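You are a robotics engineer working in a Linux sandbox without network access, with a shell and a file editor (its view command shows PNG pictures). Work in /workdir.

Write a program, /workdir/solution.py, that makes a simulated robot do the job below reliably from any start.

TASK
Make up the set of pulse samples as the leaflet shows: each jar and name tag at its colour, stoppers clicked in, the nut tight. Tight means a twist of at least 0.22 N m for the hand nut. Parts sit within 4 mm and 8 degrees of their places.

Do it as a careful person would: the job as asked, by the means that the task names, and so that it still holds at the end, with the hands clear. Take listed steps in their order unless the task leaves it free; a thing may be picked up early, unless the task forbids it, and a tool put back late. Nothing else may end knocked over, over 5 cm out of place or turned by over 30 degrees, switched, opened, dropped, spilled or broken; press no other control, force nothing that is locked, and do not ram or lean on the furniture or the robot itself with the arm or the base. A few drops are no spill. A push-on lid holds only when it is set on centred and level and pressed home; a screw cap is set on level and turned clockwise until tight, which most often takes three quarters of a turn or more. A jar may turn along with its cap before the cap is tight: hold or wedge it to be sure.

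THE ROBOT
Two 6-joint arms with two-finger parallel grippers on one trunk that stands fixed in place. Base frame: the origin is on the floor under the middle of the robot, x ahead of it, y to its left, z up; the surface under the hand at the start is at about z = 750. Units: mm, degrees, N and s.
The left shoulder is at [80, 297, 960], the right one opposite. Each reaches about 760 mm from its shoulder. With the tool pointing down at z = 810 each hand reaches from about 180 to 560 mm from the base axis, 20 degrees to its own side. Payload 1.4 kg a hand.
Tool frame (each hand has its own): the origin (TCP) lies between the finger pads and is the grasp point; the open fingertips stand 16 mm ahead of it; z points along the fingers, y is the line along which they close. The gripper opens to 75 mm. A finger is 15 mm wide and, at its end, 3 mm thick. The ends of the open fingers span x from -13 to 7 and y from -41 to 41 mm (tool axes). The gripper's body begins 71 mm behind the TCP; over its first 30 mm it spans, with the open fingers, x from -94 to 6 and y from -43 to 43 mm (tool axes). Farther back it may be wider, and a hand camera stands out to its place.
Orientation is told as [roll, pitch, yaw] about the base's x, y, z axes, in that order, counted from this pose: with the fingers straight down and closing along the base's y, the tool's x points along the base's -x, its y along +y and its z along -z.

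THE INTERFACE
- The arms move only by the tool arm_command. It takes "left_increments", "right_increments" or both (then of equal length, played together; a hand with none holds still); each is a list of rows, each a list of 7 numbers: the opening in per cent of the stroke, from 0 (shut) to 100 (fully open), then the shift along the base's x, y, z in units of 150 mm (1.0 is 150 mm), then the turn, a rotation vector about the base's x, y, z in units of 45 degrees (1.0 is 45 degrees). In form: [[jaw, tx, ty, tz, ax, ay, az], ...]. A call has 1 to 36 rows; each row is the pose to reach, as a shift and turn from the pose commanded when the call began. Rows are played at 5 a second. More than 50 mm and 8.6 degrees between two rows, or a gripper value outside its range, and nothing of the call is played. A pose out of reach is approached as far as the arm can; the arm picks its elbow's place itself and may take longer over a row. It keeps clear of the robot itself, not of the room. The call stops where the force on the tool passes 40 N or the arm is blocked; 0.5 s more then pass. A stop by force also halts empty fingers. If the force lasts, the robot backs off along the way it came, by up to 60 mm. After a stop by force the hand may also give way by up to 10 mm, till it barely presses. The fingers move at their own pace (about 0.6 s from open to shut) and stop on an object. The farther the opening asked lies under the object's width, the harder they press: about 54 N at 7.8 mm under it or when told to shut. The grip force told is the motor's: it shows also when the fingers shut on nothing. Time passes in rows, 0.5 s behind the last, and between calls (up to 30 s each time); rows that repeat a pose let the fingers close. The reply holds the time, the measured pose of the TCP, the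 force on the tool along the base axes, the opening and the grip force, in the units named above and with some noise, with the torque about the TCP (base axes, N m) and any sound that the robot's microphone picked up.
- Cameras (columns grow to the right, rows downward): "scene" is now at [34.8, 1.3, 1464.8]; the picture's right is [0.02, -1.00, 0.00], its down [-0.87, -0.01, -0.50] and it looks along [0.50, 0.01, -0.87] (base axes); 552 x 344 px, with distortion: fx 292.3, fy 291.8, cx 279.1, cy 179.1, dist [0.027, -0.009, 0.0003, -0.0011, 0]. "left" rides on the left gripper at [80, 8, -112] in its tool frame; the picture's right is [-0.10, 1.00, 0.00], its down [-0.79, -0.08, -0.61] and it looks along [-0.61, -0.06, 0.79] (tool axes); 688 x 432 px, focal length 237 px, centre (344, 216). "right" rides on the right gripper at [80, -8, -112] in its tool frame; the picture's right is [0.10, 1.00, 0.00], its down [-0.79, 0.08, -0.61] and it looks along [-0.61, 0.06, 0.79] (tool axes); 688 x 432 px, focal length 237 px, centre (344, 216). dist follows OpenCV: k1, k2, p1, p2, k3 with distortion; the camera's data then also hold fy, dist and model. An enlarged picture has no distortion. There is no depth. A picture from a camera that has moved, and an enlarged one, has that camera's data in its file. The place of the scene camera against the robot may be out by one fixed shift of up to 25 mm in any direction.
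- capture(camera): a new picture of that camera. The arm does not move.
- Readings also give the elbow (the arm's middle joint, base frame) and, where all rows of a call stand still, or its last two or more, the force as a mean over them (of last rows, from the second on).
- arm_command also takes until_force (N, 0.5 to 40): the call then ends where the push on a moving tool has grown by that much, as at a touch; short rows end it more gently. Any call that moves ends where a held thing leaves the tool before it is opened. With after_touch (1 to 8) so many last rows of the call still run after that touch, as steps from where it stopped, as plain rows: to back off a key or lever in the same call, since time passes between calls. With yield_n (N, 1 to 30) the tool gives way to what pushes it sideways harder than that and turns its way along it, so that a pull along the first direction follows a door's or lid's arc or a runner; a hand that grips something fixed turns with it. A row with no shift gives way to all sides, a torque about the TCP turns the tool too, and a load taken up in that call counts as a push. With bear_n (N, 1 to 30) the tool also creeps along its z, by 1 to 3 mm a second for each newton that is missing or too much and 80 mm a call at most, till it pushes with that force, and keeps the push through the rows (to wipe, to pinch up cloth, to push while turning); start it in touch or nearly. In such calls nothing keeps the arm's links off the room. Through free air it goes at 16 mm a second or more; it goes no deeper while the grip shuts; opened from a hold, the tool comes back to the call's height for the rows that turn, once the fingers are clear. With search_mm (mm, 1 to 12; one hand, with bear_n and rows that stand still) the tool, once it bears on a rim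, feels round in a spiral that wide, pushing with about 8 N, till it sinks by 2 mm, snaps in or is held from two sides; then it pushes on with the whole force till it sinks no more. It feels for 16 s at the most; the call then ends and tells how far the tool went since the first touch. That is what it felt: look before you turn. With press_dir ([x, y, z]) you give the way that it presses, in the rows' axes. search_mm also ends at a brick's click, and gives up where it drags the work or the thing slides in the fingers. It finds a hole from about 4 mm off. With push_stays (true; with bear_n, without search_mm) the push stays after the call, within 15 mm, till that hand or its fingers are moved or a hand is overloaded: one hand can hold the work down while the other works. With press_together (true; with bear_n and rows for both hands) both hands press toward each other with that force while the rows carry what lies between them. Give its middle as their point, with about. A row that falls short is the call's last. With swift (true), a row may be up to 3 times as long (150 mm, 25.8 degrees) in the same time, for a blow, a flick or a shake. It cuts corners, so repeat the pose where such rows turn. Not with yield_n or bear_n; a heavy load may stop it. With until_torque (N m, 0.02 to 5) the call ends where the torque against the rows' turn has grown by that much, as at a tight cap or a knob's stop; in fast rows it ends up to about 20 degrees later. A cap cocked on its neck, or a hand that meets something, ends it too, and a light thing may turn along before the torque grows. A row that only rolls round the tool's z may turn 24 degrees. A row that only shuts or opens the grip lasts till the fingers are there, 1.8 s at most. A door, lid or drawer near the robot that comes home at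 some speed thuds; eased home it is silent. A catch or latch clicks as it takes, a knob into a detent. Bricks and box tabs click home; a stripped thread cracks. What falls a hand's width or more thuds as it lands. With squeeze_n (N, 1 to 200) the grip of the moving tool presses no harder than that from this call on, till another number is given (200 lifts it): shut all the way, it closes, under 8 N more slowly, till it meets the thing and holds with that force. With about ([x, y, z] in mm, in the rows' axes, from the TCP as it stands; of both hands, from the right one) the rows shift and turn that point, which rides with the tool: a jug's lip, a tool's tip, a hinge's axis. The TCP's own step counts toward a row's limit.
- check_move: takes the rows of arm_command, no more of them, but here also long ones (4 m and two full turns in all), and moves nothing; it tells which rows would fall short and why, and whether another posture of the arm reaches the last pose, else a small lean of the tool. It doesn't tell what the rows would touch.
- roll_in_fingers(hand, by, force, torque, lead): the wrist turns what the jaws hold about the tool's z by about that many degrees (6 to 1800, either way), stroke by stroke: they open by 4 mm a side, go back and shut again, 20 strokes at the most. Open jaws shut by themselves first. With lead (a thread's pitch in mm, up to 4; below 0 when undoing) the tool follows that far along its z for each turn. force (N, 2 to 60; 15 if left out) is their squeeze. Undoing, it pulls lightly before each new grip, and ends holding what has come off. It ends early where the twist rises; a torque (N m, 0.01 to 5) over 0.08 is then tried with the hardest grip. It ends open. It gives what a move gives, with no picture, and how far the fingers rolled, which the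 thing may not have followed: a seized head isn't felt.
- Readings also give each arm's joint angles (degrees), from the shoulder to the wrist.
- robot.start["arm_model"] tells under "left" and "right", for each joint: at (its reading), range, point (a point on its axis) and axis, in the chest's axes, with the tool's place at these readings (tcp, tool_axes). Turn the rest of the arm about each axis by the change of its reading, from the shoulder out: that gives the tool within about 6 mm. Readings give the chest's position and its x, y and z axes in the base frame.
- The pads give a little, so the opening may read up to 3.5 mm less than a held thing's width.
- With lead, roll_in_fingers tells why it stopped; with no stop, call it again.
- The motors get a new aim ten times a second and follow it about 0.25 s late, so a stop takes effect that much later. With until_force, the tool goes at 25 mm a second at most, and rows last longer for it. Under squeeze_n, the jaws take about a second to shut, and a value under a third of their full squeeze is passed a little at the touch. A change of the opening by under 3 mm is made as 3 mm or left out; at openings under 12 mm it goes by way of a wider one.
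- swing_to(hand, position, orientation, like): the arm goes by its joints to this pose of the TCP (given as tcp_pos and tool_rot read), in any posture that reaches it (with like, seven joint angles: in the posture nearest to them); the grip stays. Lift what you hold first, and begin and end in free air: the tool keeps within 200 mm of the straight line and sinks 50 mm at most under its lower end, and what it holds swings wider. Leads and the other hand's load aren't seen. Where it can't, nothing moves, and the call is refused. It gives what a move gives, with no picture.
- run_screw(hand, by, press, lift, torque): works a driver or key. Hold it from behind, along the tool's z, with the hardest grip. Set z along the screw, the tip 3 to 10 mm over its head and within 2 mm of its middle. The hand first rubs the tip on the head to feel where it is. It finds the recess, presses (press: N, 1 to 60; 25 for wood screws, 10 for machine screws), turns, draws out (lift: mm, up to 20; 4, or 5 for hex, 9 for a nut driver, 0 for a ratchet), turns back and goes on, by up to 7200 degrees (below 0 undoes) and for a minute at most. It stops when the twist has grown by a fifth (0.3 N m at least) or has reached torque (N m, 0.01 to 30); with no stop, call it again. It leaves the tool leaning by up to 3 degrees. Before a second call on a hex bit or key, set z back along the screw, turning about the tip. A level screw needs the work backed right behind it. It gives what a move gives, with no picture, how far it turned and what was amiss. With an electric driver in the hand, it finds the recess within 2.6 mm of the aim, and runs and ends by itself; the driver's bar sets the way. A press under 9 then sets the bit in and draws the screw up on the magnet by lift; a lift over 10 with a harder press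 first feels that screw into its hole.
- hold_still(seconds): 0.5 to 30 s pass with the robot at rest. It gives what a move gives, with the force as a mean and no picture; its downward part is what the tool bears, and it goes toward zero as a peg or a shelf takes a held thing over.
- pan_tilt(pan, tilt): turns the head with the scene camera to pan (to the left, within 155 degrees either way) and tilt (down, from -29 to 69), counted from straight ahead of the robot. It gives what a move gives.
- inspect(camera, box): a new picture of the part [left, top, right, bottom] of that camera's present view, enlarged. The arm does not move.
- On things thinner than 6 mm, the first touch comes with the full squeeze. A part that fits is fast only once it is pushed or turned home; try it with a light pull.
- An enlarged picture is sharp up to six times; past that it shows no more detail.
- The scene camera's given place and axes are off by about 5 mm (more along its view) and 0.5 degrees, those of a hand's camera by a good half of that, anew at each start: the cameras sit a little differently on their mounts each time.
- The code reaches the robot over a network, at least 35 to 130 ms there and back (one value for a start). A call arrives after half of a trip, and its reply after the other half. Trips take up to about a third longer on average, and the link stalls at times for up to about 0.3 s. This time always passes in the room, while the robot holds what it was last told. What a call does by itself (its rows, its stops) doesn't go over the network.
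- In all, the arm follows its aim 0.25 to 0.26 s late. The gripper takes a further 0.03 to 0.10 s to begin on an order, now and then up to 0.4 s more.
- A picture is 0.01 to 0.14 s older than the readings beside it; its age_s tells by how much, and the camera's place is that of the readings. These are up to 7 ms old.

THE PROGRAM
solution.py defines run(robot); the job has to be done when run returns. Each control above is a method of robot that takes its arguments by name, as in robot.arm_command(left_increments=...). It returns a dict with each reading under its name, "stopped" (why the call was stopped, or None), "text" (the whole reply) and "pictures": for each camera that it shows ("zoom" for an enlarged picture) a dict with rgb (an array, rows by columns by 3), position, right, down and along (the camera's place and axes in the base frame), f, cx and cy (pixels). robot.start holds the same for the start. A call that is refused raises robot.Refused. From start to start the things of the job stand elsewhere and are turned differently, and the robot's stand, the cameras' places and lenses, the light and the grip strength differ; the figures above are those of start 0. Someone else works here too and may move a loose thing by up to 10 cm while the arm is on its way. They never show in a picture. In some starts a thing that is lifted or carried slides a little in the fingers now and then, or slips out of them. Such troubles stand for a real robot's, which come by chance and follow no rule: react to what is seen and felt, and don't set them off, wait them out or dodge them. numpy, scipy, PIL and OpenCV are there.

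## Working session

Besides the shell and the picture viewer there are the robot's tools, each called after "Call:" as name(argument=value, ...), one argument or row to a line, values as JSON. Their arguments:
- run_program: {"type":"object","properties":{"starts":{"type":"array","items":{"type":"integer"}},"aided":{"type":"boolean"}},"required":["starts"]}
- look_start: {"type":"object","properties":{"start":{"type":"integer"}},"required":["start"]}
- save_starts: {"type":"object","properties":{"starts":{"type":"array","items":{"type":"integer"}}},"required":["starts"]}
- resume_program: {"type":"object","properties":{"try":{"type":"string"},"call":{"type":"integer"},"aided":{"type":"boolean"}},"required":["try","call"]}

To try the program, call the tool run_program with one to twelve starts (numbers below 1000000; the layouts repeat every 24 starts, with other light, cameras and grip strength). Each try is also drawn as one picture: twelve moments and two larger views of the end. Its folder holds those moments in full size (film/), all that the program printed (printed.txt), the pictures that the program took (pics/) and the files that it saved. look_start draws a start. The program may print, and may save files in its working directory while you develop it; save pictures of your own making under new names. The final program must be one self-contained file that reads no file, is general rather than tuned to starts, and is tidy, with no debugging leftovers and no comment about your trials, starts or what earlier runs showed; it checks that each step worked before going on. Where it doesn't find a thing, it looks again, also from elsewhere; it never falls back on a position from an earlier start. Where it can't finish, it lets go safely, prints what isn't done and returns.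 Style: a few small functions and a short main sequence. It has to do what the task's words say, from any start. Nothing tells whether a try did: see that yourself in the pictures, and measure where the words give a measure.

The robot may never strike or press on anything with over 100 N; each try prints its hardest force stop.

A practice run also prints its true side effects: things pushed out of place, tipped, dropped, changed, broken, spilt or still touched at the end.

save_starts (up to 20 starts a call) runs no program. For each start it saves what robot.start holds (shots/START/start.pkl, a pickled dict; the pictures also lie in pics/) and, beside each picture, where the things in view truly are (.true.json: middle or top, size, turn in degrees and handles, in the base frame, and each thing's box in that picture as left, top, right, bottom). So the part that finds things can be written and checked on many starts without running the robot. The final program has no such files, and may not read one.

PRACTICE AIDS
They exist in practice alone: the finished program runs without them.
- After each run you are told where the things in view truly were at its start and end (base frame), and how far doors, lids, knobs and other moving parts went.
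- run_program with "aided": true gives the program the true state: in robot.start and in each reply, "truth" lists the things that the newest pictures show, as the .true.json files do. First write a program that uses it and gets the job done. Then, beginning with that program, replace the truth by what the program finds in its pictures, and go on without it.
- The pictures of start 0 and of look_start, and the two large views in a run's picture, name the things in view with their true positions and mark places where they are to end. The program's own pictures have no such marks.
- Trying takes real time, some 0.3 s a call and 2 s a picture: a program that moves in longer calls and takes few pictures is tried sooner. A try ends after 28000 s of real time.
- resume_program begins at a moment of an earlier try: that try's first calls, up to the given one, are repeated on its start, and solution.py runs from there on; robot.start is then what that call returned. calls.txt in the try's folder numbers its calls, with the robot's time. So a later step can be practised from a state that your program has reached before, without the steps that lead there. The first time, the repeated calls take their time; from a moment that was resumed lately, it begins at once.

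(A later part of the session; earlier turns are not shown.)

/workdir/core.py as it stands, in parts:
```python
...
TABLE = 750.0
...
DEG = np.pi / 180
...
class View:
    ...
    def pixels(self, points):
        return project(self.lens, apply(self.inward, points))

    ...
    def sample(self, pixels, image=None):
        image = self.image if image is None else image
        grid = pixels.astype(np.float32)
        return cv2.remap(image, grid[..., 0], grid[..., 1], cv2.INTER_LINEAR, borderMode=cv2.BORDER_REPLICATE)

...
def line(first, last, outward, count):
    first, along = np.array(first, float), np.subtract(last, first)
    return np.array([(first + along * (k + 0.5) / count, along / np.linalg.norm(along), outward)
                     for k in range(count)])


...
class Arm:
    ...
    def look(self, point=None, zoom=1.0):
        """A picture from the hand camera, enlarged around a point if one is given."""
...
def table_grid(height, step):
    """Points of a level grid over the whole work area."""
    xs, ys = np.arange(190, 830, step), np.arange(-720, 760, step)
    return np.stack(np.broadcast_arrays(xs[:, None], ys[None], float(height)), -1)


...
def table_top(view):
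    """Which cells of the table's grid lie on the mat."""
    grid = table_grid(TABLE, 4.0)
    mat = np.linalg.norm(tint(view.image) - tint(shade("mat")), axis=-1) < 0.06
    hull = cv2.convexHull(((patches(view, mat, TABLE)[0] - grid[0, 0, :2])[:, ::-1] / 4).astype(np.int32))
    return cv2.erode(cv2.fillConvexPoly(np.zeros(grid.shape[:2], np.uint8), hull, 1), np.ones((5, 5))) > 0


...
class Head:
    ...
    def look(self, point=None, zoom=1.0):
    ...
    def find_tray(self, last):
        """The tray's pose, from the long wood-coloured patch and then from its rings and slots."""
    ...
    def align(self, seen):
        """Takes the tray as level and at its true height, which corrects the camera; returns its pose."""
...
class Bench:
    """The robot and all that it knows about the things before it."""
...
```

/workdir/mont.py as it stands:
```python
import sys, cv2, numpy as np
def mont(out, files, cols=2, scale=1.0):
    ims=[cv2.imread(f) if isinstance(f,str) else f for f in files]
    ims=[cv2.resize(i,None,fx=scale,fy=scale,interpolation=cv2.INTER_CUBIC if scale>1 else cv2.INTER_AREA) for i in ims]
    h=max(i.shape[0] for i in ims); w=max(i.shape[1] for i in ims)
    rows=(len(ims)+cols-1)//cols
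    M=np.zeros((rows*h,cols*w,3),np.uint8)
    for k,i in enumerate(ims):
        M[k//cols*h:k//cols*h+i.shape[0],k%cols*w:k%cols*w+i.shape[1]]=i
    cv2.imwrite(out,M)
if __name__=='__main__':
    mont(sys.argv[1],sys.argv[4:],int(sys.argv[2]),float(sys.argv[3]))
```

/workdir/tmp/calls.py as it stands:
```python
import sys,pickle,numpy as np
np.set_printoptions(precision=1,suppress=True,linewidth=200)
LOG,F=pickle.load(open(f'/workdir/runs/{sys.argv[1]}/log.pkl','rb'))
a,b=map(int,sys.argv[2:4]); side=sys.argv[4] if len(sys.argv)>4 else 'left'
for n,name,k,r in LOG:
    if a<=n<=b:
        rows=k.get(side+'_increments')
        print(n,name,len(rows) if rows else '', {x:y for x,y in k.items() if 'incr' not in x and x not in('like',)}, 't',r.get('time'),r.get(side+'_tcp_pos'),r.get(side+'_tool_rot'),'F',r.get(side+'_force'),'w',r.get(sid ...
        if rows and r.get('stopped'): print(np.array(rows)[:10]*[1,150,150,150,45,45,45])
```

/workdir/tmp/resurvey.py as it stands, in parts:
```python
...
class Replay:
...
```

```bash
cd /workdir; cat src/b_z_parts.py; cat dev.py; cat tmp/resurvey.py tmp/ck.py
```

```text
# ---------------------------------------------------------------- the parts

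class Part:
    """A part of the set. Its class tells its shape, how it is held and how it is fitted."""

    round, zoom, aim_zoom, weight = True, 2.8, 2.0, 0.0
    leeway, slack, fussy, stand_off, steady, creep, plain = 1.8, 2, 2, (0, 0, 0), True, 0.5, 0.55
    roughly = (0,)  # turns (degrees) to try when looking for it

    def __init__(self, name, colour, home):
        self.name, self.colour, self.home = name, colour, home
        self.pose, self.fallen, self.handled, self.done = None, None, False, False

    def outline(self, eye, close, held):
        return turned_outline(self.profile, eye, close)

    def solids(self, where):
        return [solid(where, 0, 0, radius, top) for radius, top in self.tiers]

    def grip(self, tilt, heading=0.0, lean=0.0, along=0.0):
        """The tool's pose in the part's frame, with the pads on the part and the fingertips over its ledge."""
        turn = pose(turn=(0, -lean * DEG, 0)) @ pointing((0, 0, 0), heading * DEG, tilt * DEG) @ at(z=-PAD)
        tips = apply(turn, [(x, side * (self.width / 2 + self.play), 16) for x in (-7, 6) for side in (1, -1)])
        return at(0, along, max(self.waist, self.ledge + 1.7 - tips[:, 2].min())) @ turn

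    def grips(self, side):
        """The ways to hold it, each after its cost."""
        return [(abs(tilt - 15) ** 1.5 / 12, self.grip(tilt))
                for tilt in (15, 10, 20, 5, 25, 0, 30, 35, 40, -15, 44, 48, 52, 55)]

    def underside(self):
        """Points round its foot."""
        _, _, _, half_x, half_y, radius, _ = self.solids(np.eye(4))[0]
        return np.array([(x, y, 0) for x in (-half_x - radius, 0, half_x + radius)
                         for y in np.linspace(-1, 1, int(half_y) // 10 + 3) * (half_y + radius)])

    def stand(self, where):
        """What it is kept on, as obstacles."""
        return []

    def find(self, view, guess, reach):
        """Its pose, standing within reach of a guess, and a score for how clear it is; by its colour from afar."""
        poses = around(guess, span(reach, 2), span(reach, 2), turns=[(0, 0, turn * DEG) for turn in self.roughly])
        face, pixel = view.face(self.colour), view.scale(guess[:3, 3])
        where, _ = best_of(view, self.outline(apply(inverse(guess), view.eye), False, False), poses, face)
        outline = self.outline(apply(inverse(where), view.eye), False, False)
        spread = (5, 5, 0.03, 0.02, 0.02, 0.01 if self.round else 5)
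        where, _, _ = fit(view, outline, where, spread, (2 + 1.5 * pixel, 2 + 0.6 * pixel, 2), face)
        return where, best_of(view, outline, where[None], face)[1]

    def locate(self, view, guess, spread, poses, held=False):
        """Its pose in a close view, fitted from the likeliest of these poses, and the share of its edges that show."""
        score = scores(view, self.outline(apply(inverse(guess), view.eye), True, held), poses)
        pixel, found = view.scale(guess[:3, 3]), []
        corners = poses @ np.transpose([(0, self.width / 2, 0, 1), (0, -self.width / 2, self.height, 1)])
        places = view.pixels(corners.transpose(0, 2, 1)[..., :3])
        while len(found) < 10 and score.max() > -1:
            start = poses[score.argmax()]
            score[np.linalg.norm(places - places[score.argmax()], axis=2).max(1) < 1.3 * pixel] = -1
            outline = self.outline(apply(inverse(start), view.eye), True, held)
            where, share, _ = fit(view, outline, guess, spread, (2 + 1.2 * pixel, 2 + 0.6 * pixel, 3, 2.5), start=start)
            drift = gap(np.eye(4), inverse(guess) @ where) / np.repeat([1, DEG], 3) / spread
            found.append((share + 0.5 * scores(view, outline, where[None])[0] - 0.004 * drift @ drift, where, share))
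        return max(found, key=lambda entry: entry[0])[1:]

    def spot(self, view, guess, reach):
        """Its pose and score in a close view, where it stands upright within reach of a guess."""
        turns = [(0, 0, turn * DEG / 2) for turn in self.roughly]
        poses = around(guess, span(reach, 2), span(reach, 2), span(4, 2), turns)
        return self.locate(view, guess, (8, 8, 1, 0.1, 0.1, 0.01 if self.round else 8), poses)


class Jar(Part):
    tiers, width, height, foot = ((22.5, 50), (18, 62)), 45, 62, 0
    rank, clear, room = 3, 0.28, 14
    waist, ledge, play, entry, weight, leeway = 35, 0, 7, 12, 0.8, 5

    def outline(self, eye, close, held):
        toward = np.arctan2(eye[1], eye[0]) / DEG
        rims = [arc((0, 0, height), 22.5, 36, toward - 72, toward + 72) for height in (29.5, 45.2)]
        rims[0][:, 2], rims[1][:, 2] = (0, 0, -1), (0, 0, 1)
        mouth = [arc((0, 0, 62), 18.25, 48), arc((0, 0, 62), 14.5, 40)] if close else []
        return np.concatenate([*rims, *mouth, flanks(22.5, 30.5, 44.4, eye), flanks(22.5, 31, 44, eye)])


class FallenJar(Part):
    """A jar on its side. Its own frame is level, in the middle of the band, with y toward the mouth."""

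    round, roughly = False, (-8, 0, 8)
    width, height, foot = 45, 22.5, 22.5
    clear, room = 0.35, 14
    waist, ledge, play, entry, weight, leeway = -2, -21, 7, 0, 0.8, 3
    lie = pose((0, -37.4, 0), (-90 * DEG, 0, 0))  # the jar's pose in this frame

    def __init__(self, jar):
        super().__init__("fallen " + jar.name, jar.colour, jar.home)
        self.jar = jar

    def outline(self, eye, close, held):
        edges = self.jar.outline(apply(inverse(self.lie), eye), False, held) @ self.lie[:3, :3].T
        return edges + [self.lie[:3, 3], (0, 0, 0), (0, 0, 0)]

    def solids(self, where):
        return [solid(where, 22.5, 38, 0, 22.5)]

    def underside(self):
        return np.concatenate([super().underside() + (0, 0, 22.5), super().underside() - (0, 0, 22.5)])

    def grips(self, side):
        return [(abs(lean) / 8 + abs(tilt) / 15, self.grip(tilt, heading, lean)) for lean in (0, 20, -20, 30, -30)
                for tilt in (0, 15, 30, -30, -35, -40) for heading in ((90,) if tilt < 0 else (90, -90))]

    def filling(self, view, where):
        """How surely the picture shows beans, and not the mat, where they would be at this pose."""
        spots = view.pixels(apply(where, [(x, y, z) for x in (-9, 0, 9) for y in (-30, -25) for z in (-12, 0, 12)]))
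        mat = np.median(view.sample(view.pixels(apply(where, arc((0, 0, -self.foot), 70, 36)[:, 0]))[None])[0], 0)
        return np.tanh(contrast(view.sample(spots[None]) - mat) / 0.25).mean()

    def find(self, view, guess, reach):
        found = [Part.find(self, view, guess @ at(yaw=yaw * DEG), reach) for yaw in range(0, 180, 20)]
        where, score = max(found, key=lambda entry: entry[1])
        return max(where, where @ at(yaw=np.pi), key=lambda way: self.filling(view, way)), score


class Stopper(Part):
    profile = ((13.2, 0.5), (13.9, 1.6), (13.9, 9), (18.25, 9), (18.25, 12.5), (10.9, 12.8), (10.9, 26.8), (8.1, 29.6))
    tiers, width, height, foot = ((18.5, 13), (10.8, 30)), 21.6, 30, 0
    rank, clear, room, plain = 2, 0.55, 10, 0.33
    waist, ledge, play, entry, slack = 22, 13.5, 7, 9, 3.5


class Nut(Part):
    profile = ((9, 0), (9, 5.6), (17.65, 5.6), (17.65, 14.6), (16.85, 15.7))
    tiers, width, height, foot = ((17.5, 16),), 35, 16, 0
    rank, clear, room = 4, 0.35, 10
    waist, ledge, play, entry, slack, fussy = 10.5, 1.5, 7, 10, 4, 10

    def outline(self, eye, close, held):
        edges = turned_outline(self.profile, eye, close)
        if not close:
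            return edges
        return np.concatenate([edges[edges[:, 0, 2] != 14.6], arc((0, 0, 15.7), 4.2, 36, outward=-1)])


class Tag(Part):
    round, roughly = False, (-8, 0, 8)
    width, height, foot = 44, 36, 4
    rank, clear, room = 1, 0.5, 1
    waist, ledge, play, entry, leeway, steady, creep = 27, 14, 5, 12, 3, False, 1.3

    def outline(self, eye, close, held):
        edges = block_outline((-2.5, -21.4, 0.7 if held else 14), (2.5, 21.4, 35.3), eye, 1, close and not held)
        return edges if held else edges[edges[:, 0, 2] > 14.1]

    def solids(self, where):
        return [solid(where, 2.5, 22, 0, 36)]

    def stand(self, where):
        return [solid(where, 20, 33, 0, 13)]


class Bar(Part):
    round, roughly, zoom, aim_zoom = False, (-1, 0, 1), 1.2, 1.1
    width, height, foot = 40, 10, 14
    rank, clear, room = 0, 0.4, 0
    waist, ledge, play, entry, weight, leeway, fussy, stand_off = 3.5, -13.4, 5, 28, 1.0, 1, 1, (55, 0, 6)

    def outline(self, eye, close, held):
        holes = [arc((0, y, 10), 13.4, 24, outward=-1) for y in POCKET_Y.values()]
        return np.concatenate([block_outline((-20, -212, 0), (20, 212, 10), eye, 7, close), *holes,
                               arc((0, 0, 10), 4.9, 16, outward=-1)])

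    def solids(self, where):
        return [solid(where, 20, 212, 0, 10)]

    def grips(self, side):
        return sorted([(tilt ** 2 / 250 + lean / 8 + max(lean - 14, 0) * 1.5 + along / 15,
                        self.grip(tilt, -90 * side, lean, along * side))
                       for tilt in (10, 20, 30) for lean in (0, 8, 11, 14, 17, 20, 23)
                       for along in (0, 25, 50, 133, 149)], key=lambda entry: entry[0])

    def stand(self, where):
        return [solid(where @ at(y=y), 30, 7, 0, 6) for y in (-82, 82)]


"""Dev harness: logs replies and draws every fit."""
import os,sys,pickle,time,cv2,numpy as np
import core
from core import *
from mont import mont
np.set_printoptions(precision=2,suppress=True,linewidth=200)
_f=[None]
def DEBUG(*a):
    if _f[0] is None: _f[0]=open('log.txt','w')
    print(*a,file=_f[0],flush=True)
core.DEBUG=DEBUG
LOG=[]; SHOTS=[]; FITS=[]; N=[0]
class Spy:
    def __init__(s,r): s.r=r; s.start=r.start; s.Refused=r.Refused; s.truth=None
    def __getattr__(s,n):
        f=getattr(s.r,n)
        def g(**k):
            N[0]+=1
            rep=f(**k)
            LOG.append((N[0],n,k,{a:b for a,b in rep.items() if a not in('pictures','truth')}))
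            if rep.get('truth'): s.truth=rep['truth']
            t=rep.get('text','')
            snd=[l for l in t.splitlines() if 'sound' in l.lower() or 'heard' in l.lower()]
            if rep.get('stopped') or snd: DEBUG(f'   [{N[0]}] {n} stopped={rep.get("stopped")} {snd}')
            return rep
        return g
def overlay(v,p,w,held,text,size=300):
    mm={'Jar':44,'Stopper':28,'Nut':28,'Tag':34,'Bar':110,'Post':22}.get(type(p).__name__,30)
    im=v.lens['rgb'][...,::-1]
    c=v.pixels(apply(w,(0,0,p.height/2))); s=v.scale(w[:3,3]); k=size/(2*mm*s)
    M=np.array([[k,0,size/2-k*c[0]],[0,k,size/2-k*c[1]]]); o=cv2.warpAffine(im,M,(size,size),flags=cv2.INTER_CUBIC)
    o=np.clip(o*(220/max(np.percentile(o,99),60)),0,255).astype(np.uint8)
    px,n,seen=drawn(v,p.outline(apply(inverse(w),v.eye),True,held),w)
    for q,ok in zip(px*k+M[:,2],seen):
        if ok and np.abs(q).max()<2000: cv2.circle(o,tuple(int(round(x*8)) for x in q),5,(255,0,255),-1,cv2.LINE_AA,3)
    cv2.putText(o,text,(2,12),0,0.42,(0,255,255),1,cv2.LINE_AA); return o
_locate=Part.locate
def locate(self,view,g,spread,poses,held=False):
    w,s=_locate(self,view,g,spread,poses,held)
    d=inverse(g)@w
    DEBUG(f'   [{N[0]}] {"held" if held else "see"} {self.name}: {s:.2f} d{d[:3,3]} r{rotvec(d)/DEG}')
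    SHOTS.append(overlay(view,self,w,held,f'{N[0]} {s:.2f} {d[:3,3].round(1)}'))
    lens={a:b for a,b in view.lens.items() if a!='rgb'}
    FITS.append(dict(n=N[0],cls=type(self).__name__,colour=self.colour,lens=lens,png=cv2.imencode('.png',view.lens['rgb'])[1],camera=view.camera,tool=view.tool,opening=view.opening,
                     balance=(view.image-log_colour(view.lens)).mean((0,1)),guess=g,where=w,held=held,score=s,spread=spread))
    return w,s
Part.locate=locate
def finish(bench=None):
    for i in range(0,len(SHOTS),24): mont(f'fits{i//24}.png',SHOTS[i:i+24],6,1)
    pickle.dump((LOG,FITS),open('log.pkl','wb'))
def guarded(job):
    def run(robot):
        robot=Spy(robot); t=time.time()
        try: job(robot)
        finally: finish(); print(f'real {time.time()-t:.0f}s calls {N[0]}')
    return run

def checkpoint(b, **extra):
    """Pickles the bench at the present call."""
    r=b.robot; holders=[b,b.head,*b.arms]
    for h in holders: h.robot=None
    start=dict(r.start); start.pop('truth',None)
    start['pictures']={k:{**v,'rgb':np.broadcast_to(np.uint8(0),v['rgb'].shape[:2])[...,None][:,:,:0]} for k,v in start['pictures'].items()}
    os.makedirs('ck',exist_ok=True); pickle.dump((b,start,extra),open(f'ck/{N[0]}.pkl','wb'))
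    for h in holders: h.robot=r
def restore(robot, path):
    b,start,extra=pickle.load(open(path,'rb'))
    N[0]=int(os.path.basename(path).split('.')[0]); robot.start=start
    for h in [b,b.head,*b.arms]: h.robot=robot
    return b,extra

_persist=core.persist
def persist(bench,step,*a):
    r=_persist(bench,step,*a); checkpoint(bench); DEBUG(f'CHECKPOINT {N[0]} t={LOG[-1][3].get("time")}'); return r
core.persist=persist
def last_look(robot,bench=None):
    robot.inspect(camera='scene',box=[170,110,382,242])
@guarded
def full(robot):
    core.run(robot); last_look(robot)
def resumed(path):
    @guarded
    def run(robot):
        b,_=restore(robot,path)
        try: core.assemble(b)
        except Trouble as e: print('gave up',e)
        for a in b.arms: a.park()
        last_look(robot)
    return run

def topple(b,part,turn=55,yaw=0,height=22):
    """Practice: drops a part tilted, so that it ends on its side."""
    arm,grip,start,_=plan(b,part)
    pick(b,arm,part,grip,start)
    t=arm.tool(); spot=free_spot(b,min(start[0,3],470),start[1,3])
    if distances(b.solids(part),start[None,:3,3]*[1,1,0]).min()>60: spot=start
    h=arm.heading(spot[:3,3])+yaw*DEG
    tilt=np.arccos(-t[2,2])
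    up=pointing(spot[:3,3]+(0,0,part.waist+height),h,tilt)
    travel(b,arm,up)
    arm.move(pointing(spot[:3,3]+(0,0,part.waist+height),h,tilt+turn*DEG*(1 if tilt<18*DEG else -1)),pace=15)
    arm.part,arm.held=None,np.eye(4); arm.open_to(75); arm.move(raised(arm.tool(),90),pace=15); arm.jaw=0
    part.pose=None
def lay(names,upto=1):
    @guarded
    def run(robot):
        b=Bench(robot); core.persist(b,prepare)
        for k,n in enumerate(names):
            p=[p for p in b.parts if p.name.startswith(n)][0]
            try: topple(b,p,yaw=(0,30,-30)[k%3])
            except Trouble as e: DEBUG('topple',e)
            b.survey()
        checkpoint(b); DEBUG('LAID',N[0])
        try:
            for parts in (b.jars,b.stoppers,b.tags)[:upto]:
                todo=[p for p in parts if any(p.name.startswith(n) for n in names)] if upto==1 else parts
                while not all(p.done for p in todo): core.persist(b,fit_next,todo)
        except Trouble as e: print('gave up',e)
        for a in b.arms: a.park()
        last_look(robot)
    return run

def only(pick_parts,tight=False):
    """Practice: fits only some of the parts."""
    @guarded
    def run(robot):
        b=Bench(robot); core.persist(b,prepare)
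        try:
            for parts in pick_parts(b):
                while not all(p.done for p in parts): core.persist(b,fit_next,parts)
            if tight: core.persist(b,tighten)
        except Trouble as e: print('gave up',e)
        for a in b.arms: a.park()
    return run
"""resurvey.py run: replays the first survey on a run's saved pictures."""
import sys,glob,json,pickle,cv2,numpy as np
sys.path.insert(0,'/workdir')
import core
from core import *
np.set_printoptions(precision=1,suppress=True,linewidth=200)
def pic(f):
    j=json.load(open(f[:-4]+'.json')); j['rgb']=cv2.imread(f)[...,::-1].copy(); return j
class Replay:
    Refused=KeyError
    def __init__(s,run,first=3):
        d=f'/workdir/runs/{run}/pics/'
        s.start=pickle.load(open(f"/workdir/shots/{int(run.split('start')[1])%24}/start.pkl",'rb'))
        s.start['pictures']['scene']=pic(d+'000_scene.png')
        s.files=[f for f in sorted(glob.glob(d+'*.png')) if int(f.split('/')[-1][:3])>=first]
    def capture(s,camera): return {'pictures':{'scene':pic(s.files.pop(0))}}
    def inspect(s,camera,box): return {'pictures':{'zoom':pic(s.files.pop(0))}}
def surveyed(run):
    b=Bench(Replay(run))
    for a in b.arms: a.parked=True
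    b.survey(); return b
if __name__=='__main__':
    b=surveyed(sys.argv[1])
import sys,pickle,glob,json,cv2,numpy as np,__main__
sys.path.insert(0,'/workdir')
import core
from core import *
class Refused(Exception): pass
__main__.Refused=Refused
def cks(run): return sorted(glob.glob(f'/workdir/runs/{run}/ck/*.pkl'),key=lambda f:int(f.split('/')[-1][:-4]))
def ck(run,n=None): return pickle.load(open(cks(run)[0] if n is None else f'/workdir/runs/{run}/ck/{n}.pkl','rb'))[0]
```

```bash
cd /workdir; sed -n 1,140p src/b_vision.py; python3 tmp/calls.py 049_start213 392 405; ls runs/049_start230/pics | head -20
```

```text
# ---------------------------------------------------------------- pictures

def shade(name):
    return np.log(np.array(RGB[name]) + 12.0)


def tint(colours):
    return colours @ (np.eye(3) - 1 / 3).astype(colours.dtype)


def log_colour(picture):
    return cv2.GaussianBlur(np.log(picture["rgb"].astype(np.float32) + 12), (0, 0), 0.7)


def balance_of(picture):
    """What has to be added to a picture's log colour to give the mat its proper colour."""
    offsets = shade("mat") - log_colour(picture)[::4, ::4].reshape(-1, 3)
    greenish = offsets[np.abs(offsets @ [1, -1, 0] - 0.06) < 0.13]
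    return np.median(greenish, 0) if len(greenish) > 100 else np.zeros(3)


def camera_pose(picture):
    return frame([picture["right"], picture["down"], picture["along"]], picture["position"])


def project(lens, points):
    """Pixels of points given in the camera's frame."""
    x, y = np.moveaxis(points[..., :2] / np.maximum(points[..., 2:], 1.0), -1, 0)
    if "dist" in lens:
        k1, k2, p1, p2, k3 = lens["dist"]
        r = np.minimum(x * x + y * y, 2.5)
        g = 1 + k1 * r + k2 * r ** 2 + k3 * r ** 3
        x, y = x * g + 2 * p1 * x * y + p2 * (r + 2 * x * x), y * g + p1 * (r + 2 * y * y) + 2 * p2 * x * y
    return np.stack([x * lens["f"] + lens["cx"], y * lens.get("fy", lens["f"]) + lens["cy"]], -1) - 0.5


def enlarge(robot, camera, middle, zoom):
    """An enlarged picture around a point given in the camera's frame."""
    lens = robot.start["pictures"][camera]
    size = np.array(lens["rgb"].shape[1::-1])
    half = size / zoom / 2
    centre = np.clip(project(lens, middle), half, size - half)
    box = [int(round(v)) for v in np.r_[centre - half, centre + half]]
    return robot.inspect(camera=camera, box=box)["pictures"]["zoom"]


def finger_back(z):
    """How far the wedge of a finger reaches along the tool's x."""
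    return np.interp(z, [-48, -35, -14, 16], [-94, -68, -38, -7])


def finger_thickness(z):
    return np.interp(z, [-48, -12, 16], [22, 7, 2.5])


class View:
    """A picture in log colour with its camera's pose; for a hand camera also the tool's pose and opening."""

    def __init__(self, picture, camera, balance=0.0, tool=None, opening=0.0):
        self.lens, self.camera, self.tool, self.opening = picture, camera, tool, opening
        self.image = (log_colour(picture) + balance).astype(np.float32)
        self.eye, self.inward, self.faces, self.screens = camera[:3, 3], inverse(camera), {}, []

    def face(self, colour):
        """A map of how far each pixel has this colour, in light or in shade."""
        if colour not in self.faces:
            seen, wanted = tint(self.image), tint(shade(colour)).astype(np.float32)
            light = self.image.mean(-1) - shade("mat").mean()
            if colour == "black":
                member = np.exp(-((seen - wanted) ** 2).sum(-1) / 0.03) * np.clip((-0.2 - light) / 0.25, 0, 1)
            elif colour == "white":
                member = np.interp(np.linalg.norm(seen - wanted, axis=-1), [0.05, 0.12], [1, 0])
                member = np.maximum(member * np.clip((0.4 + light) / 0.25, 0, 1), member ** 0.3 * (light > 0.4))
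            else:
                along = seen @ wanted / (wanted @ wanted)
                across = ((seen - along[..., None] * wanted) ** 2).sum(-1) / (wanted @ wanted + 0.1)
                member = np.exp(-across / 0.06) * np.interp(along, [0.5, 0.7, 1.8, 2.2], [0, 1, 1, 0])
            self.faces[colour] = member.astype(np.float32)
        return self.faces[colour]

    def pixels(self, points):
        return project(self.lens, apply(self.inward, points))

    def scale(self, point):
        """Pixels to the millimetre at a point."""
        return self.lens["f"] / max(apply(self.inward, point)[2], 30.0)

    def sample(self, pixels, image=None):
        image = self.image if image is None else image
        grid = pixels.astype(np.float32)
        return cv2.remap(image, grid[..., 0], grid[..., 1], cv2.INTER_LINEAR, borderMode=cv2.BORDER_REPLICATE)

    def mind(self, solids, point):
        """Notes the round obstacles that may hide what lies about a point."""
        near = distances(solids, np.linspace(self.eye, point, 12)).min(0) < 35
        self.screens = solids[near & (solids[:, 4] == 0)]

    def shows(self, points):
        """Which points are inside the picture and behind neither an obstacle nor the gripper."""
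        pixels = self.pixels(points)
        seen = (pixels > 3).all(-1) & (pixels < np.array(self.image.shape[1::-1]) - 4).all(-1)
        seen &= apply(self.inward, points)[..., 2] > 20
        if len(self.screens):
            spots = np.linspace(self.eye, points, 32)[2:-1].reshape(-1, 3)
            seen &= distances(self.screens, spots).reshape(29, len(points), -1).min((0, 2)) > 1.5
        if self.tool is not None:
            eye, ends = apply(inverse(self.tool), self.eye), apply(inverse(self.tool), points)
            for level in (-90, -75, -62, -50, -40, -30, -22, -15, -8, -2, 4, 9, 13, 17):
                share = (level - eye[2]) / np.maximum(ends[..., 2] - eye[2], 1e-3)
                x, y, _ = np.moveaxis(eye + share[..., None] * (ends - eye), -1, 0)
                side = np.abs(y) - self.opening / 2
                solid = (side > 1.5) & (side < finger_thickness(level) + 3) if level > -60 else side < 25
                seen &= ~(solid & (share < 1) & (x < 8) & (x > finger_back(level) - 2))
        return seen


# ---------------------------------------------------------------- outlines and their fit

def arc(centre, radius, count, first=0.0, last=360.0, outward=1):
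    """Edge points, each with its tangent and the way out of the face that it bounds."""
    angle = np.radians(first + (last - first) * (np.arange(count) + 0.5) / count)
    ray = np.c_[np.cos(angle), np.sin(angle), 0 * angle]
    return np.stack([np.array(centre) + radius * ray, np.cross([0, 0, 1], ray), outward * ray], 1)


def line(first, last, outward, count):
    first, along = np.array(first, float), np.subtract(last, first)
    return np.array([(first + along * (k + 0.5) / count, along / np.linalg.norm(along), outward)
                     for k in range(count)])


def between(edges, inside, outside):
    """Edges with the change of colour that is to be met across them."""
    change = np.broadcast_to(shade(outside) - shade(inside), (len(edges), 1, 3))
    return np.concatenate([edges, change], 1)


def flanks(radius, low, high, eye):
    """The two upright edges of a cylinder as an eye sees it."""
    toward, spread = np.arctan2(eye[1], eye[0]), np.arccos(min(radius / np.hypot(*eye[:2]), 1))
392 inspect  {'camera': 'right', 'box': [175, 52, 519, 268]} t None None None F None w None g None  
393 arm_command  {} t 916.7 [52.8, 518.8, 991.4] [-0.6, -0.6, 87.1] F [-0.1, 1.1, -0.5] w 35.3 g 0.0  
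394 arm_command  {} t 921.1 [52.8, 518.7, 991.4] [-0.6, -0.6, 87.1] F [0.8, 2.2, -0.6] w 35.3 g 0.1  
395 arm_command  {} t 923.5 [52.8, 518.7, 991.4] [-0.6, -0.6, 87.1] F [0.0, 1.6, 0.3] w 35.3 g 0.0  
396 arm_command  {} t 925.5 [53.0, 518.4, 991.3] [-0.6, -0.6, 87.1] F [0.0, 0.9, 0.7] w 35.3 g 0.0  
397 arm_command  {} t 926.8 [53.0, 518.4, 991.3] [-0.6, -0.6, 87.1] F [1.0, 0.4, 0.6] w 35.3 g 0.1  
398 arm_command  {} t 928.4 [53.0, 518.4, 991.3] [-0.6, -0.6, 87.1] F [-0.6, 1.5, 1.3] w 35.3 g 0.0  
399 inspect  {'camera': 'right', 'box': [228, 90, 474, 244]} t None None None F None w None g None  
400 arm_command  {} t 930.4 [52.9, 518.4, 991.3] [-0.6, -0.6, 87.1] F [-0.4, 0.9, 1.3] w 35.3 g 0.1  
402 arm_command 4 {} t 931.9 [53.5, 519.2, 991.2] [-0.6, -0.7, 87.0] F [-0.2, -2.0, -1.7] w 54.4 g 0.0  
403 arm_command 5 {} t 933.5 [54.2, 517.7, 1010.7] [-0.7, 0.1, 87.0] F [-0.4, -5.3, -3.9] w 54.4 g 0.1  
404 swing_to  {'hand': 'left', 'position': [52.33997885441434, 516.7014773386857, 992.3387179745337], 'orientation': [-0.5052879698579058, -0.610700165301243, 86.81436261396586]} t 934.3 [52.9, 514.8, 993.7] [-0.8, 1.0, 87.2] F [-0.4, 3.7, 2.3] w 54.4 g 0.0  
405 swing_to  {'hand': 'right', 'position': [41.35905789145943, -492.1429160888964, 995.8427391047256], 'orientation': [-3.3563029733243095, -1.0202392243551477, -81.40589380082082]} t 936.6 [52.6, 517.5, 993.0] [-0.7, 0.2, 87.2] F [-0.1, 3.8, 2.4] w 54.4 g 0.0  
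000_left.json
000_left.png
000_right.json
000_right.png
000_scene.json
000_scene.png
003_scene.json
003_scene.png
004_zoom.json
004_zoom.png
005_scene.json
005_scene.png
006_zoom.json
006_zoom.png
007_zoom.json
007_zoom.png
008_zoom.json
008_zoom.png
009_zoom.json
009_zoom.png
```

```bash
cd /workdir; sed -n 140,340p src/b_vision.py; cat tmp/calls.py
```

```text
    toward, spread = np.arctan2(eye[1], eye[0]), np.arccos(min(radius / np.hypot(*eye[:2]), 1))
    rays = [np.array([np.cos(angle), np.sin(angle), 0]) for angle in (toward - spread, toward + spread)]
    return np.concatenate([line(radius * ray + [0, 0, low], radius * ray + [0, 0, high], ray, int(high - low) // 2 + 1)
                           for ray in rays])


def turned_outline(profile, eye, creases):
    """The silhouette, or all edges in sight, of a turned body with this profile of (radius, height) pairs."""
    corners = np.array([(0, 0), *profile, (0, profile[-1][1])], float)
    steps = np.diff(corners, axis=0)
    normals = steps[:, ::-1] * [1, -1] / np.linalg.norm(steps, axis=1)[:, None]
    parts = [flanks(r, low + 0.5, high - 0.5, eye) for (r, low), (s, high) in zip(profile, profile[1:]) if r == s]
    for (radius, height), (outward, upward) in zip(profile, normals[:-1] + normals[1:]):
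        parts.append(arc((0, 0, height), radius, int(3 * radius), outward=outward))
        parts[-1][:, 2, 2] = upward
    edges = np.concatenate(parts)
    beside = edges[:, 0] + 0.25 * edges[:, 2]
    rays = (beside - eye) / np.linalg.norm(beside - eye, axis=1)[:, None]
    spots = beside + np.arange(-35, 0.1 if creases else 35, 0.5)[:, None, None] * rays
    inside = np.hypot(spots[..., 0], spots[..., 1]) < np.interp(spots[..., 2], *corners[1:-1].T[::-1], 0, 0)
    return edges[~inside.any(0)]


def block_outline(low, high, eye, corner, creases):
    """The silhouette, or all edges in sight, of a block between two corners; the edges' ends are left out."""
    bounds, parts = np.array([low, high], float), []
    facing = [eye < bounds[0], eye > bounds[1]]
    for axis, (a, b) in enumerate(((1, 2), (0, 2), (0, 1))):
        length = high[axis] - low[axis] - 2 * corner
        for i, j in np.ndindex(2, 2):
            if 0 < int(facing[i][a]) + int(facing[j][b]) < 2 + creases and length > 0:
                ends, outward = bounds + [[corner], [-corner]], np.zeros(3)
                ends[:, a], ends[:, b], outward[[a, b]] = bounds[i, a], bounds[j, b], (2 * i - 1, 2 * j - 1)
                parts.append(line(*ends, outward, int(2.5 * length ** 0.6)))
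    return np.concatenate(parts)


def tray_outline():
    parts = [between(line((34.4, -212, 0), (34.4, 212, 0), (1, 0, 0), 50), "wood", "mat"),
             between(line((-60.9, -212, -0.9), (-60.9, 212, -0.9), (-1, 0, 0), 60), "wood", "flank")]
    for colour, y in POCKET_Y.items():
        parts += [between(arc((0, y, 0), 30.85, 48), colour, "wood"),
                  between(arc((0, y, 0.1), 25.15, 24), "wood", colour)]
        for s in (1, -1):
            x, end = SLOT_X + 3.2 * s, y + 22.85 * s
            parts += [between(line((x, y - 20, -0.7), (x, y + 20, -0.7), (s, 0, 0), 10), "slot", "wood"),
                      between(line((-48, end, -0.7), (-44, end, -0.7), (0, s, 0), 3), "slot", "wood")]
    parts += [between(line((-52, 221.8 * s, -0.5), (26, 221.8 * s, -0.5), (0, s, 0), 16), "wood", "mat")
              for s in (1, -1)]
    return np.concatenate(parts)


def finger_outline():
    """The outline of the fully opened fingers, in the tool's frame."""
    parts = []
    for s in (1, -1):
        parts += [line((5.5, 40.9 * s, 14), (5.5, 45.1 * s, -9.5), (0, s, 0), 14),
                  line((5.5, 46.1 * s, -13.1), (5.3, 57.2 * s, -39.3), (0, s, 0), 14),
                  line((5.5, 39.3 * s, 15.9), (5.5, 40.2 * s, 15.9), (0, 0, 1), 4),
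                  line((-8.7, 38.1 * s, 14.6), (-37, 39.6 * s, -13.4), (0, -s, 0), 14)]
    return between(np.concatenate(parts), "finger", "mat")


TRAY = tray_outline()


def drawn(view, outline, where):
    """Pixels, outward normals in the picture and visibility of an outline at a pose."""
    points = apply(where, outline[:, 0])
    pixels = view.pixels(points)
    along, out = (view.pixels(points + 0.1 * outline[:, k] @ where[:3, :3].T) - pixels for k in (1, 2))
    normals = np.c_[along[:, 1], -along[:, 0]]
    normals *= np.sign((normals * out).sum(1, keepdims=True)) / (np.linalg.norm(normals, axis=1)[:, None] + 1e-12)
    return pixels, normals, view.shows(points)


def likeness(change, wanted):
    """How much of the wanted change of colour a change holds, less what it holds besides."""
    size = np.linalg.norm(wanted, axis=-1)
    along = (change * wanted).sum(-1) / size
    return (along - np.sqrt(np.maximum((change ** 2).sum(-1) - along ** 2, 0))) / size


def contrast(change):
    return np.sqrt((change ** 2).sum(-1) + 5 * (tint(change) ** 2).sum(-1))


def stepping_out(change, inner, outer):
    """How well a change of colour fits the edge of a face, given how far either side has the face's colour."""
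    return np.tanh(contrast(change) / 0.45) * inner * (1 - 0.5 * outer)


def find_edges(view, pixels, normals, wanted, reach, face=None):
    """Where the edge lies along each normal, and whether it is a clear one.

    An edge is a step out of a face, given a map of its colour; else the wanted change of colour; else any step.
    """
    steps = np.arange(-2 * int(reach + 3), 2 * int(reach + 3) + 1) / 2
    spots = pixels[:, None] + steps[:, None] * normals[:, None]
    profile = view.sample(spots)
    change = profile[:, 6:] - profile[:, :-6]
    if face is not None:
        member = view.sample(spots, face)
        score = stepping_out(change, member[:, :-6], member[:, 6:])
    elif wanted.size:
        score = np.minimum(likeness(change, wanted), 1.2)
    else:
        score = contrast(change)
        score = np.tanh(score / 0.16 - 0.3) * (score == cv2.dilate(score, np.ones((1, 7))))
    best = np.argmax(score * (1 - 0.3 * (steps[3:-3] / reach) ** 2), 1)
    rows = np.arange(len(best))
    slope = (np.diff(np.exp(profile), axis=1) * change[rows, best][:, None]).sum(2)
    middles = steps[:-1] + 0.25
    weight = np.maximum(slope, 0) ** 2 * (np.abs(middles - steps[best + 3][:, None]) < 2.1)
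    return (weight * middles).sum(1) / (weight.sum(1) + 1e-9), score[rows, best] > 0.2


def fit(view, outline, guess, spread, reaches=(8, 5, 3, 2), face=None, start=None):
    """The pose at which an outline lies on the picture's edges, and the share and number of points that do.

    spread tells how far each of the guess's six freedoms may be off (mm, degrees), in the thing's own axes.
    """
    stiffness = (0.5 / (np.array(spread, float) * [1, 1, 1, DEG, DEG, DEG])) ** 2
    where, good, seen = guess if start is None else start, np.zeros(0), np.zeros(0)
    for reach in reaches:
        pixels, normals, seen = drawn(view, outline, where)
        if seen.sum() < 10:
            return guess, 0.0, 0
        offset, clear = find_edges(view, pixels[seen], normals[seen], outline[seen, 3:], reach, face)
        targets = (pixels[seen] + offset[:, None] * normals[seen])[clear]
        normals, points = normals[seen][clear], outline[seen, 0][clear]
        for _ in range(4):
            now = view.pixels(apply(where, points))
            error = ((targets - now) * normals).sum(1)
            pull = np.transpose([((view.pixels(apply(where, points + 0.1 * axis)) - now) * normals).sum(1) * 10
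                                 for axis in np.eye(3)])
            rows = np.c_[pull, np.cross(points, pull)]
            weight = 1 / (1 + (error / (0.25 * reach)) ** 2) ** 2
            drift = inverse(guess) @ where
            step = np.linalg.solve(rows.T @ (rows * weight[:, None]) + np.diag(stiffness),
                                   rows.T @ (error * weight) - stiffness * np.r_[drift[:3, 3], rotvec(drift)])
            where = where @ pose(step[:3], step[3:])
        good = np.abs(error) < 0.45 * reach
    return where, good.sum() / max(seen.sum(), 36), int(good.sum())


def scores(view, outline, poses, face=None):
    """How well an outline lies on the picture's edges at each of these poses."""
    middle = poses[len(poses) // 2]
    _, normals, seen = drawn(view, outline, middle)
    if seen.sum() < 10:
        return np.zeros(len(poses))
    keep = np.flatnonzero(seen)[::seen.sum() // (240 if outline.shape[1] > 3 else 80) + 1]
    pixels = view.pixels(outline[keep, 0] @ poses[:, :3, :3].transpose(0, 2, 1) + poses[:, None, :3, 3])
    offset = normals[keep] * max(1.7, 1.3 * view.scale(middle[:3, 3]))
    inner, outer = pixels - offset, pixels + offset
    change = view.sample(outer) - view.sample(inner)
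    if face is not None:
        return stepping_out(change, view.sample(inner, face), view.sample(outer, face)).mean(1)
    if outline.shape[1] > 3:
        return np.clip(likeness(change, outline[keep, 3]), 0, 0.6).mean(1)
    along = offset[:, ::-1] * [1, -1]
    grain = contrast(view.sample(pixels + along) - view.sample(pixels - along))
    return np.tanh((contrast(change) - grain) / 0.25).mean(1)


def best_of(view, outline, poses, face=None):
    """The one of these poses at which an outline lies best on the picture's edges, and its score."""
    score = scores(view, outline, poses, face)
    return poses[score.argmax()], score.max()


def around(guess, xs=(0,), ys=(0,), zs=(0,), turns=((0, 0, 0),)):
    """Poses on a grid round a guess, in its own axes."""
    shifts = np.stack(np.meshgrid(xs, ys, zs, indexing="ij"), -1).reshape(-1, 3)
    poses = np.repeat([pose(turn=turn) for turn in turns], len(shifts), 0)
    poses[:, :3, 3] = np.tile(shifts, (len(turns), 1))
    return guess @ poses


def span(half, step):
    return np.arange(-(half // step), half // step + 1) * step


def swivel(view, outline, guess, reach):
    """The guess, turned about the camera by up to reach degrees to where the outline matches best."""
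    grid, found = span(reach, 160 / view.lens["f"]) * DEG, []
    for roll in span(reach, 1.5) * DEG:
        turns = np.array([pose(turn=(a, b, roll)) for a in grid for b in grid])
        found.append(best_of(view, outline, view.camera @ turns @ view.inward @ guess))
    return max(found, key=lambda entry: entry[1])[0]


def shuffle(view, outline, guess):
    """The guess, moved over the table to where the outline matches best."""
    turns = [(0, 0, turn * DEG) for turn in span(3, 1)]
    return best_of(view, outline, around(guess, span(20, 2), span(20, 2), turns=turns))[0]


import sys,pickle,numpy as np
np.set_printoptions(precision=1,suppress=True,linewidth=200)
LOG,F=pickle.load(open(f'/workdir/runs/{sys.argv[1]}/log.pkl','rb'))
a,b=map(int,sys.argv[2:4]); side=sys.argv[4] if len(sys.argv)>4 else 'left'
for n,name,k,r in LOG:
    if a<=n<=b:
        rows=k.get(side+'_increments')
        print(n,name,len(rows) if rows else '', {x:y for x,y in k.items() if 'incr' not in x and x not in('like',)}, 't',r.get('time'),r.get(side+'_tcp_pos'),r.get(side+'_tool_rot'),'F',r.get(side+'_force'),'w',r.get(side+'_width'),'g',r.get(side+'_grasp_force'),r.get('heard') or '',(r.get('stopped') or '')[:60])
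        if rows and r.get('stopped'): print(np.array(rows)[:10]*[1,150,150,150,45,45,45])
```

```bash
cd /workdir; python3 tmp/calls.py 049_start213 398 406 right; grep -n "SETBACK\|FAILED" -B6 runs/049_start213/log.txt | cut -c1-200 | head -60; grep -n "^ *40[0-5]" runs/049_start213/calls.txt | cut -c1-300
```

```text
398 arm_command 5 {} t 928.4 [412.2, 52.2, 821.8] [-0.5, -16.4, 3.5] F [-0.3, -0.3, -3.9] w 54.0 g 0.1  
399 inspect  {'camera': 'right', 'box': [228, 90, 474, 244]} t None None None F None w None g None  
400 arm_command 5 {} t 930.4 [398.3, 35.0, 926.8] [0.0, -16.9, 3.3] F [-0.1, 1.5, -2.5] w 54.0 g 0.1  
402 arm_command  {} t 931.9 [396.3, 32.8, 926.9] [-0.5, -16.4, 3.4] F [-0.9, 0.4, -2.2] w 54.0 g 0.1  
403 arm_command  {} t 933.5 [396.5, 32.8, 927.2] [-0.5, -16.4, 3.4] F [-0.5, 0.4, -2.4] w 54.0 g 0.0  
404 swing_to  {'hand': 'left', 'position': [52.33997885441434, 516.7014773386857, 992.3387179745337], 'orientation': [-0.5052879698579058, -0.610700165301243, 86.81436261396586]} t 934.3 [396.5, 32.8, 927.4] [-0.4, -16.4, 3.4] F [0.1, 0.6, -2.7] w 54.0 g 0.1  
405 swing_to  {'hand': 'right', 'position': [41.35905789145943, -492.1429160888964, 995.8427391047256], 'orientation': [-3.3563029733243095, -1.0202392243551477, -81.40589380082082]} t 936.6 [39.8, -497.7, 996.3] [-4.5, -1.5, -82.1] F [1.4, -3.6, 2.9] w 54.0 g 0.0  
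406 capture  {'camera': 'scene'} t None None None F None w None g None  
352-   sunk [ 0.   -0.96 -4.61] [-1.27 -0.32]
353-   lowered [-1.44 -1.1   0.47]
354-   [399] see red name tag: 0.94 d[ 0.89 -2.46  2.38] r[ 0.04  0.03 -0.5 ]
355-   rests [ 0.92 -1.34  2.86]
356-CHECKPOINT 399 t=None
357-green name tag left tilt 25 [558.77  25.91 754.  ] -> [418.76 -29.71 757.51]
358:FAILED it found no way there; nothing moved
359:SETBACK it found no way there; nothing moved
--
443-      descend -2.0
444-   [496] see keeper bar: 0.88 d[ 1.08 -0.32 -1.12] r[ 0.02  0.03 -0.14]
445-   at grip [-1.78  2.32 -0.44]
446-   [499] held keeper bar: 0.88 d[-0.52 -1.55  1.33] r[ 0.06 -0.01  0.13]
447-   [501] held keeper bar: 0.88 d[-0.06 -0.31  0.8 ] r[-0.04  0.   -0.02]
448-   tray [ 1.37  0.81  0.77 -0.06  0.03 -0.24] 29
449:FAILED the tray is not where it was
450-   [503] held keeper bar: 0.84 d[ 0.01 -0.92  0.36] r[-0.02  0.    0.02]
451-   hover error [ 0.87 -3.92 -2.5 ] [ 0.47  0.04 -0.16]
452-   lowered [ 0.43  0.6  -0.11]
453:SETBACK the tray is not where it was
400:400 930.4 s arm_command
401:401 931.9 s arm_command
402:402 933.5 s arm_command
403:403 934.3 s swing_to
404:404 936.6 s swing_to
405:405 936.7 s capture
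```

View /workdir/runs/049_start230/pics/005_scene.png

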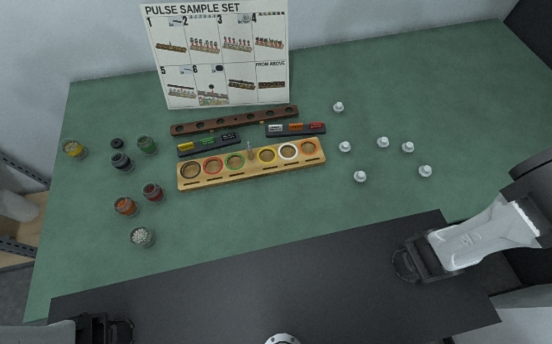

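```bash
cd /workdir; cat tmp/data.py; cat > tmp/hid.py <<'E'
import sys; sys.path.insert(0,'/workdir'); sys.path.insert(0,'/workdir/tmp')
from resurvey import *
from mont import mont
core.DEBUG=lambda *a:None
ims=[]
for run in sys.argv[1:]:
    b=Bench(Replay(run))
    for a in b.arms: a.parked=True
    seen=b.head.find_tray(None); b.tray=b.head.align(seen); wide=b.head.look()
    grid=table_grid(TABLE+25,4.0); tab=table_top(wide)
    im=wide.sample(wide.pixels(grid),wide.lens['rgb'])[...,::-1].copy()
    im=cv2.resize(im,None,fx=2,fy=2)
    cs=cv2.findContours(cv2.resize(tab.astype(np.uint8),None,fx=2,fy=2),cv2.RETR_EXTERNAL,cv2.CHAIN_APPROX_NONE)[0]
    cv2.drawContours(im,cs,-1,(0,255,255),1)
    for s in (1,-1):
        for h in (50,60):
            p=lambda x,y:(int((y+720)/2),int((x-190)/2))
            cv2.line(im,p(80,297*s),p(80+800*np.cos(h*DEG),s*(297+800*np.sin(h*DEG))),(255,0,255),1)
    ims.append(im[::-1,::-1])
cv2.imwrite('tmp/hid.png',np.vstack([np.hstack(ims[i:i+2]) for i in range(0,len(ims),2)]))
E
ls runs | tail -30; python3 tmp/hid.py 049_start230 049_start213 049_start206 049_start200 035_start208 035_start211
```

```text
import sys,glob,pickle,cv2,numpy as np
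sys.path.insert(0,'/workdir')
from core import *
from mont import mont
np.set_printoptions(precision=2,suppress=True,linewidth=200)
def load(n):
    f=glob.glob(f'/workdir/runs/01[01]_start{n}/survey.pkl')[0]
    tray,views,truth=pickle.load(open(f,'rb'))
    things={}
    for t in truth:
        if not t: continue
        for th in (t['things'] if isinstance(t,dict) else t):
            things[(th['name'],tuple(th['centre']))]=th
    return tray,[View(l,c,balance_of(views[0][0])) for l,c in views],list(things.values())
class Fake:
    Refused=KeyError
    def __init__(s,n=0): s.start=pickle.load(open(f'/workdir/shots/{n}/start.pkl','rb'))
def overlay(view,part,where,held=False,size=260,mm=50,text=''):
    im=view.lens['rgb'][...,::-1].copy()
    c=view.pixels(apply(where,(0,0,part.height/2))); s=view.scale(where[:3,3]); k=size/(2*mm*s)
    M=np.array([[k,0,size/2-k*c[0]],[0,k,size/2-k*c[1]]]); out=cv2.warpAffine(im,M,(size,size),flags=cv2.INTER_CUBIC)
    px,n,seen=drawn(view,part.outline(apply(inverse(where),view.eye),held),where)
    for p,ok in zip(px*k+M[:,2],seen): cv2.circle(out,tuple(int(round(x*8)) for x in p),6,(255,0,255) if ok else (255,255,0),-1,cv2.LINE_AA,3)
    cv2.putText(out,text,(2,12),0,0.42,(255,255,255),1,cv2.LINE_AA)
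    return out
def bench_of(n):
    tray,views,th=load(n); b=Bench(Fake(n%24)); b.tray=tray; b.read(views[0],views[1:]); return b,views,th
import core
_tt=core.table_top
def _t2(v):
    g=table_grid(0,4.0); return _tt(v)&~((g[...,0]<270)&(g[...,1]<-580))
core.table_top=_t2
def state(n):
    st=pickle.load(open('/workdir/tmp/state%s.pkl'%('a' if n<36 else 'b'),'rb'))[0][n]
    b=Bench(Fake(n%24)); b.tray,b.table,b.leaflet=st[:3]
    for p,w in zip(b.parts,st[3]): p.pose=w
    return b
def replay(run,n,name='left'):
    """(call, commanded joints, measured joints, wrench, reply) for each arm_command of an arm"""
    LOG,FITS=pickle.load(open(f'/workdir/runs/{run}/log.pkl','rb'))
    a=Arm(Fake(n%24),name); a.robot=None
    import json
    cmd=a.chain(a.aim)[0]; out=[]
    for k,f,kw,rep in LOG:
        if f=='swing_to' and kw['hand']==name: cmd=from_angles(kw['position'],kw['orientation']); a.note(rep)
        if f=='arm_command' and name+'_increments' in kw:
            cmd=moved(cmd,np.array(kw[name+'_increments'][-1][1:])*np.repeat([150,45*DEG],3)); a.note(rep)
            qc=a.unchain(cmd,a.joints)[0]
            out.append((k,qc,a.joints.copy(),np.r_[rep[name+'_force'],rep[name+'_wrist_torque']],a.chain(a.joints)[1],rep,kw))
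            if rep['stopped']: cmd=a.chain(a.joints)[0]
    return out,FITS
def view_of(f):
    lens=dict(f['lens'],rgb=cv2.imdecode(f['png'],1)); return View(lens,f['camera'],f['balance'],f['tool'],f['opening'])

def from_angles(position, angles):
    roll, pitch, yaw = np.radians(angles)
    return at(*position, yaw) @ pose(turn=(0, pitch, 0)) @ pose(turn=(roll, 0, 0)) @ DOWN


034_start175
034_start176
034_start178
034_start179
034_start181
035_start200
035_start206
035_start208
035_start211
035_start212
035_start213
035_start214
035_start215
036_start206
037_start206
038_start206
039_start206
040_start206
041_start206
042_start206
043_start206
044_start206
045_start206
046_start206
047_start206
048_start206
049_start200
049_start206
049_start213
049_start230
```

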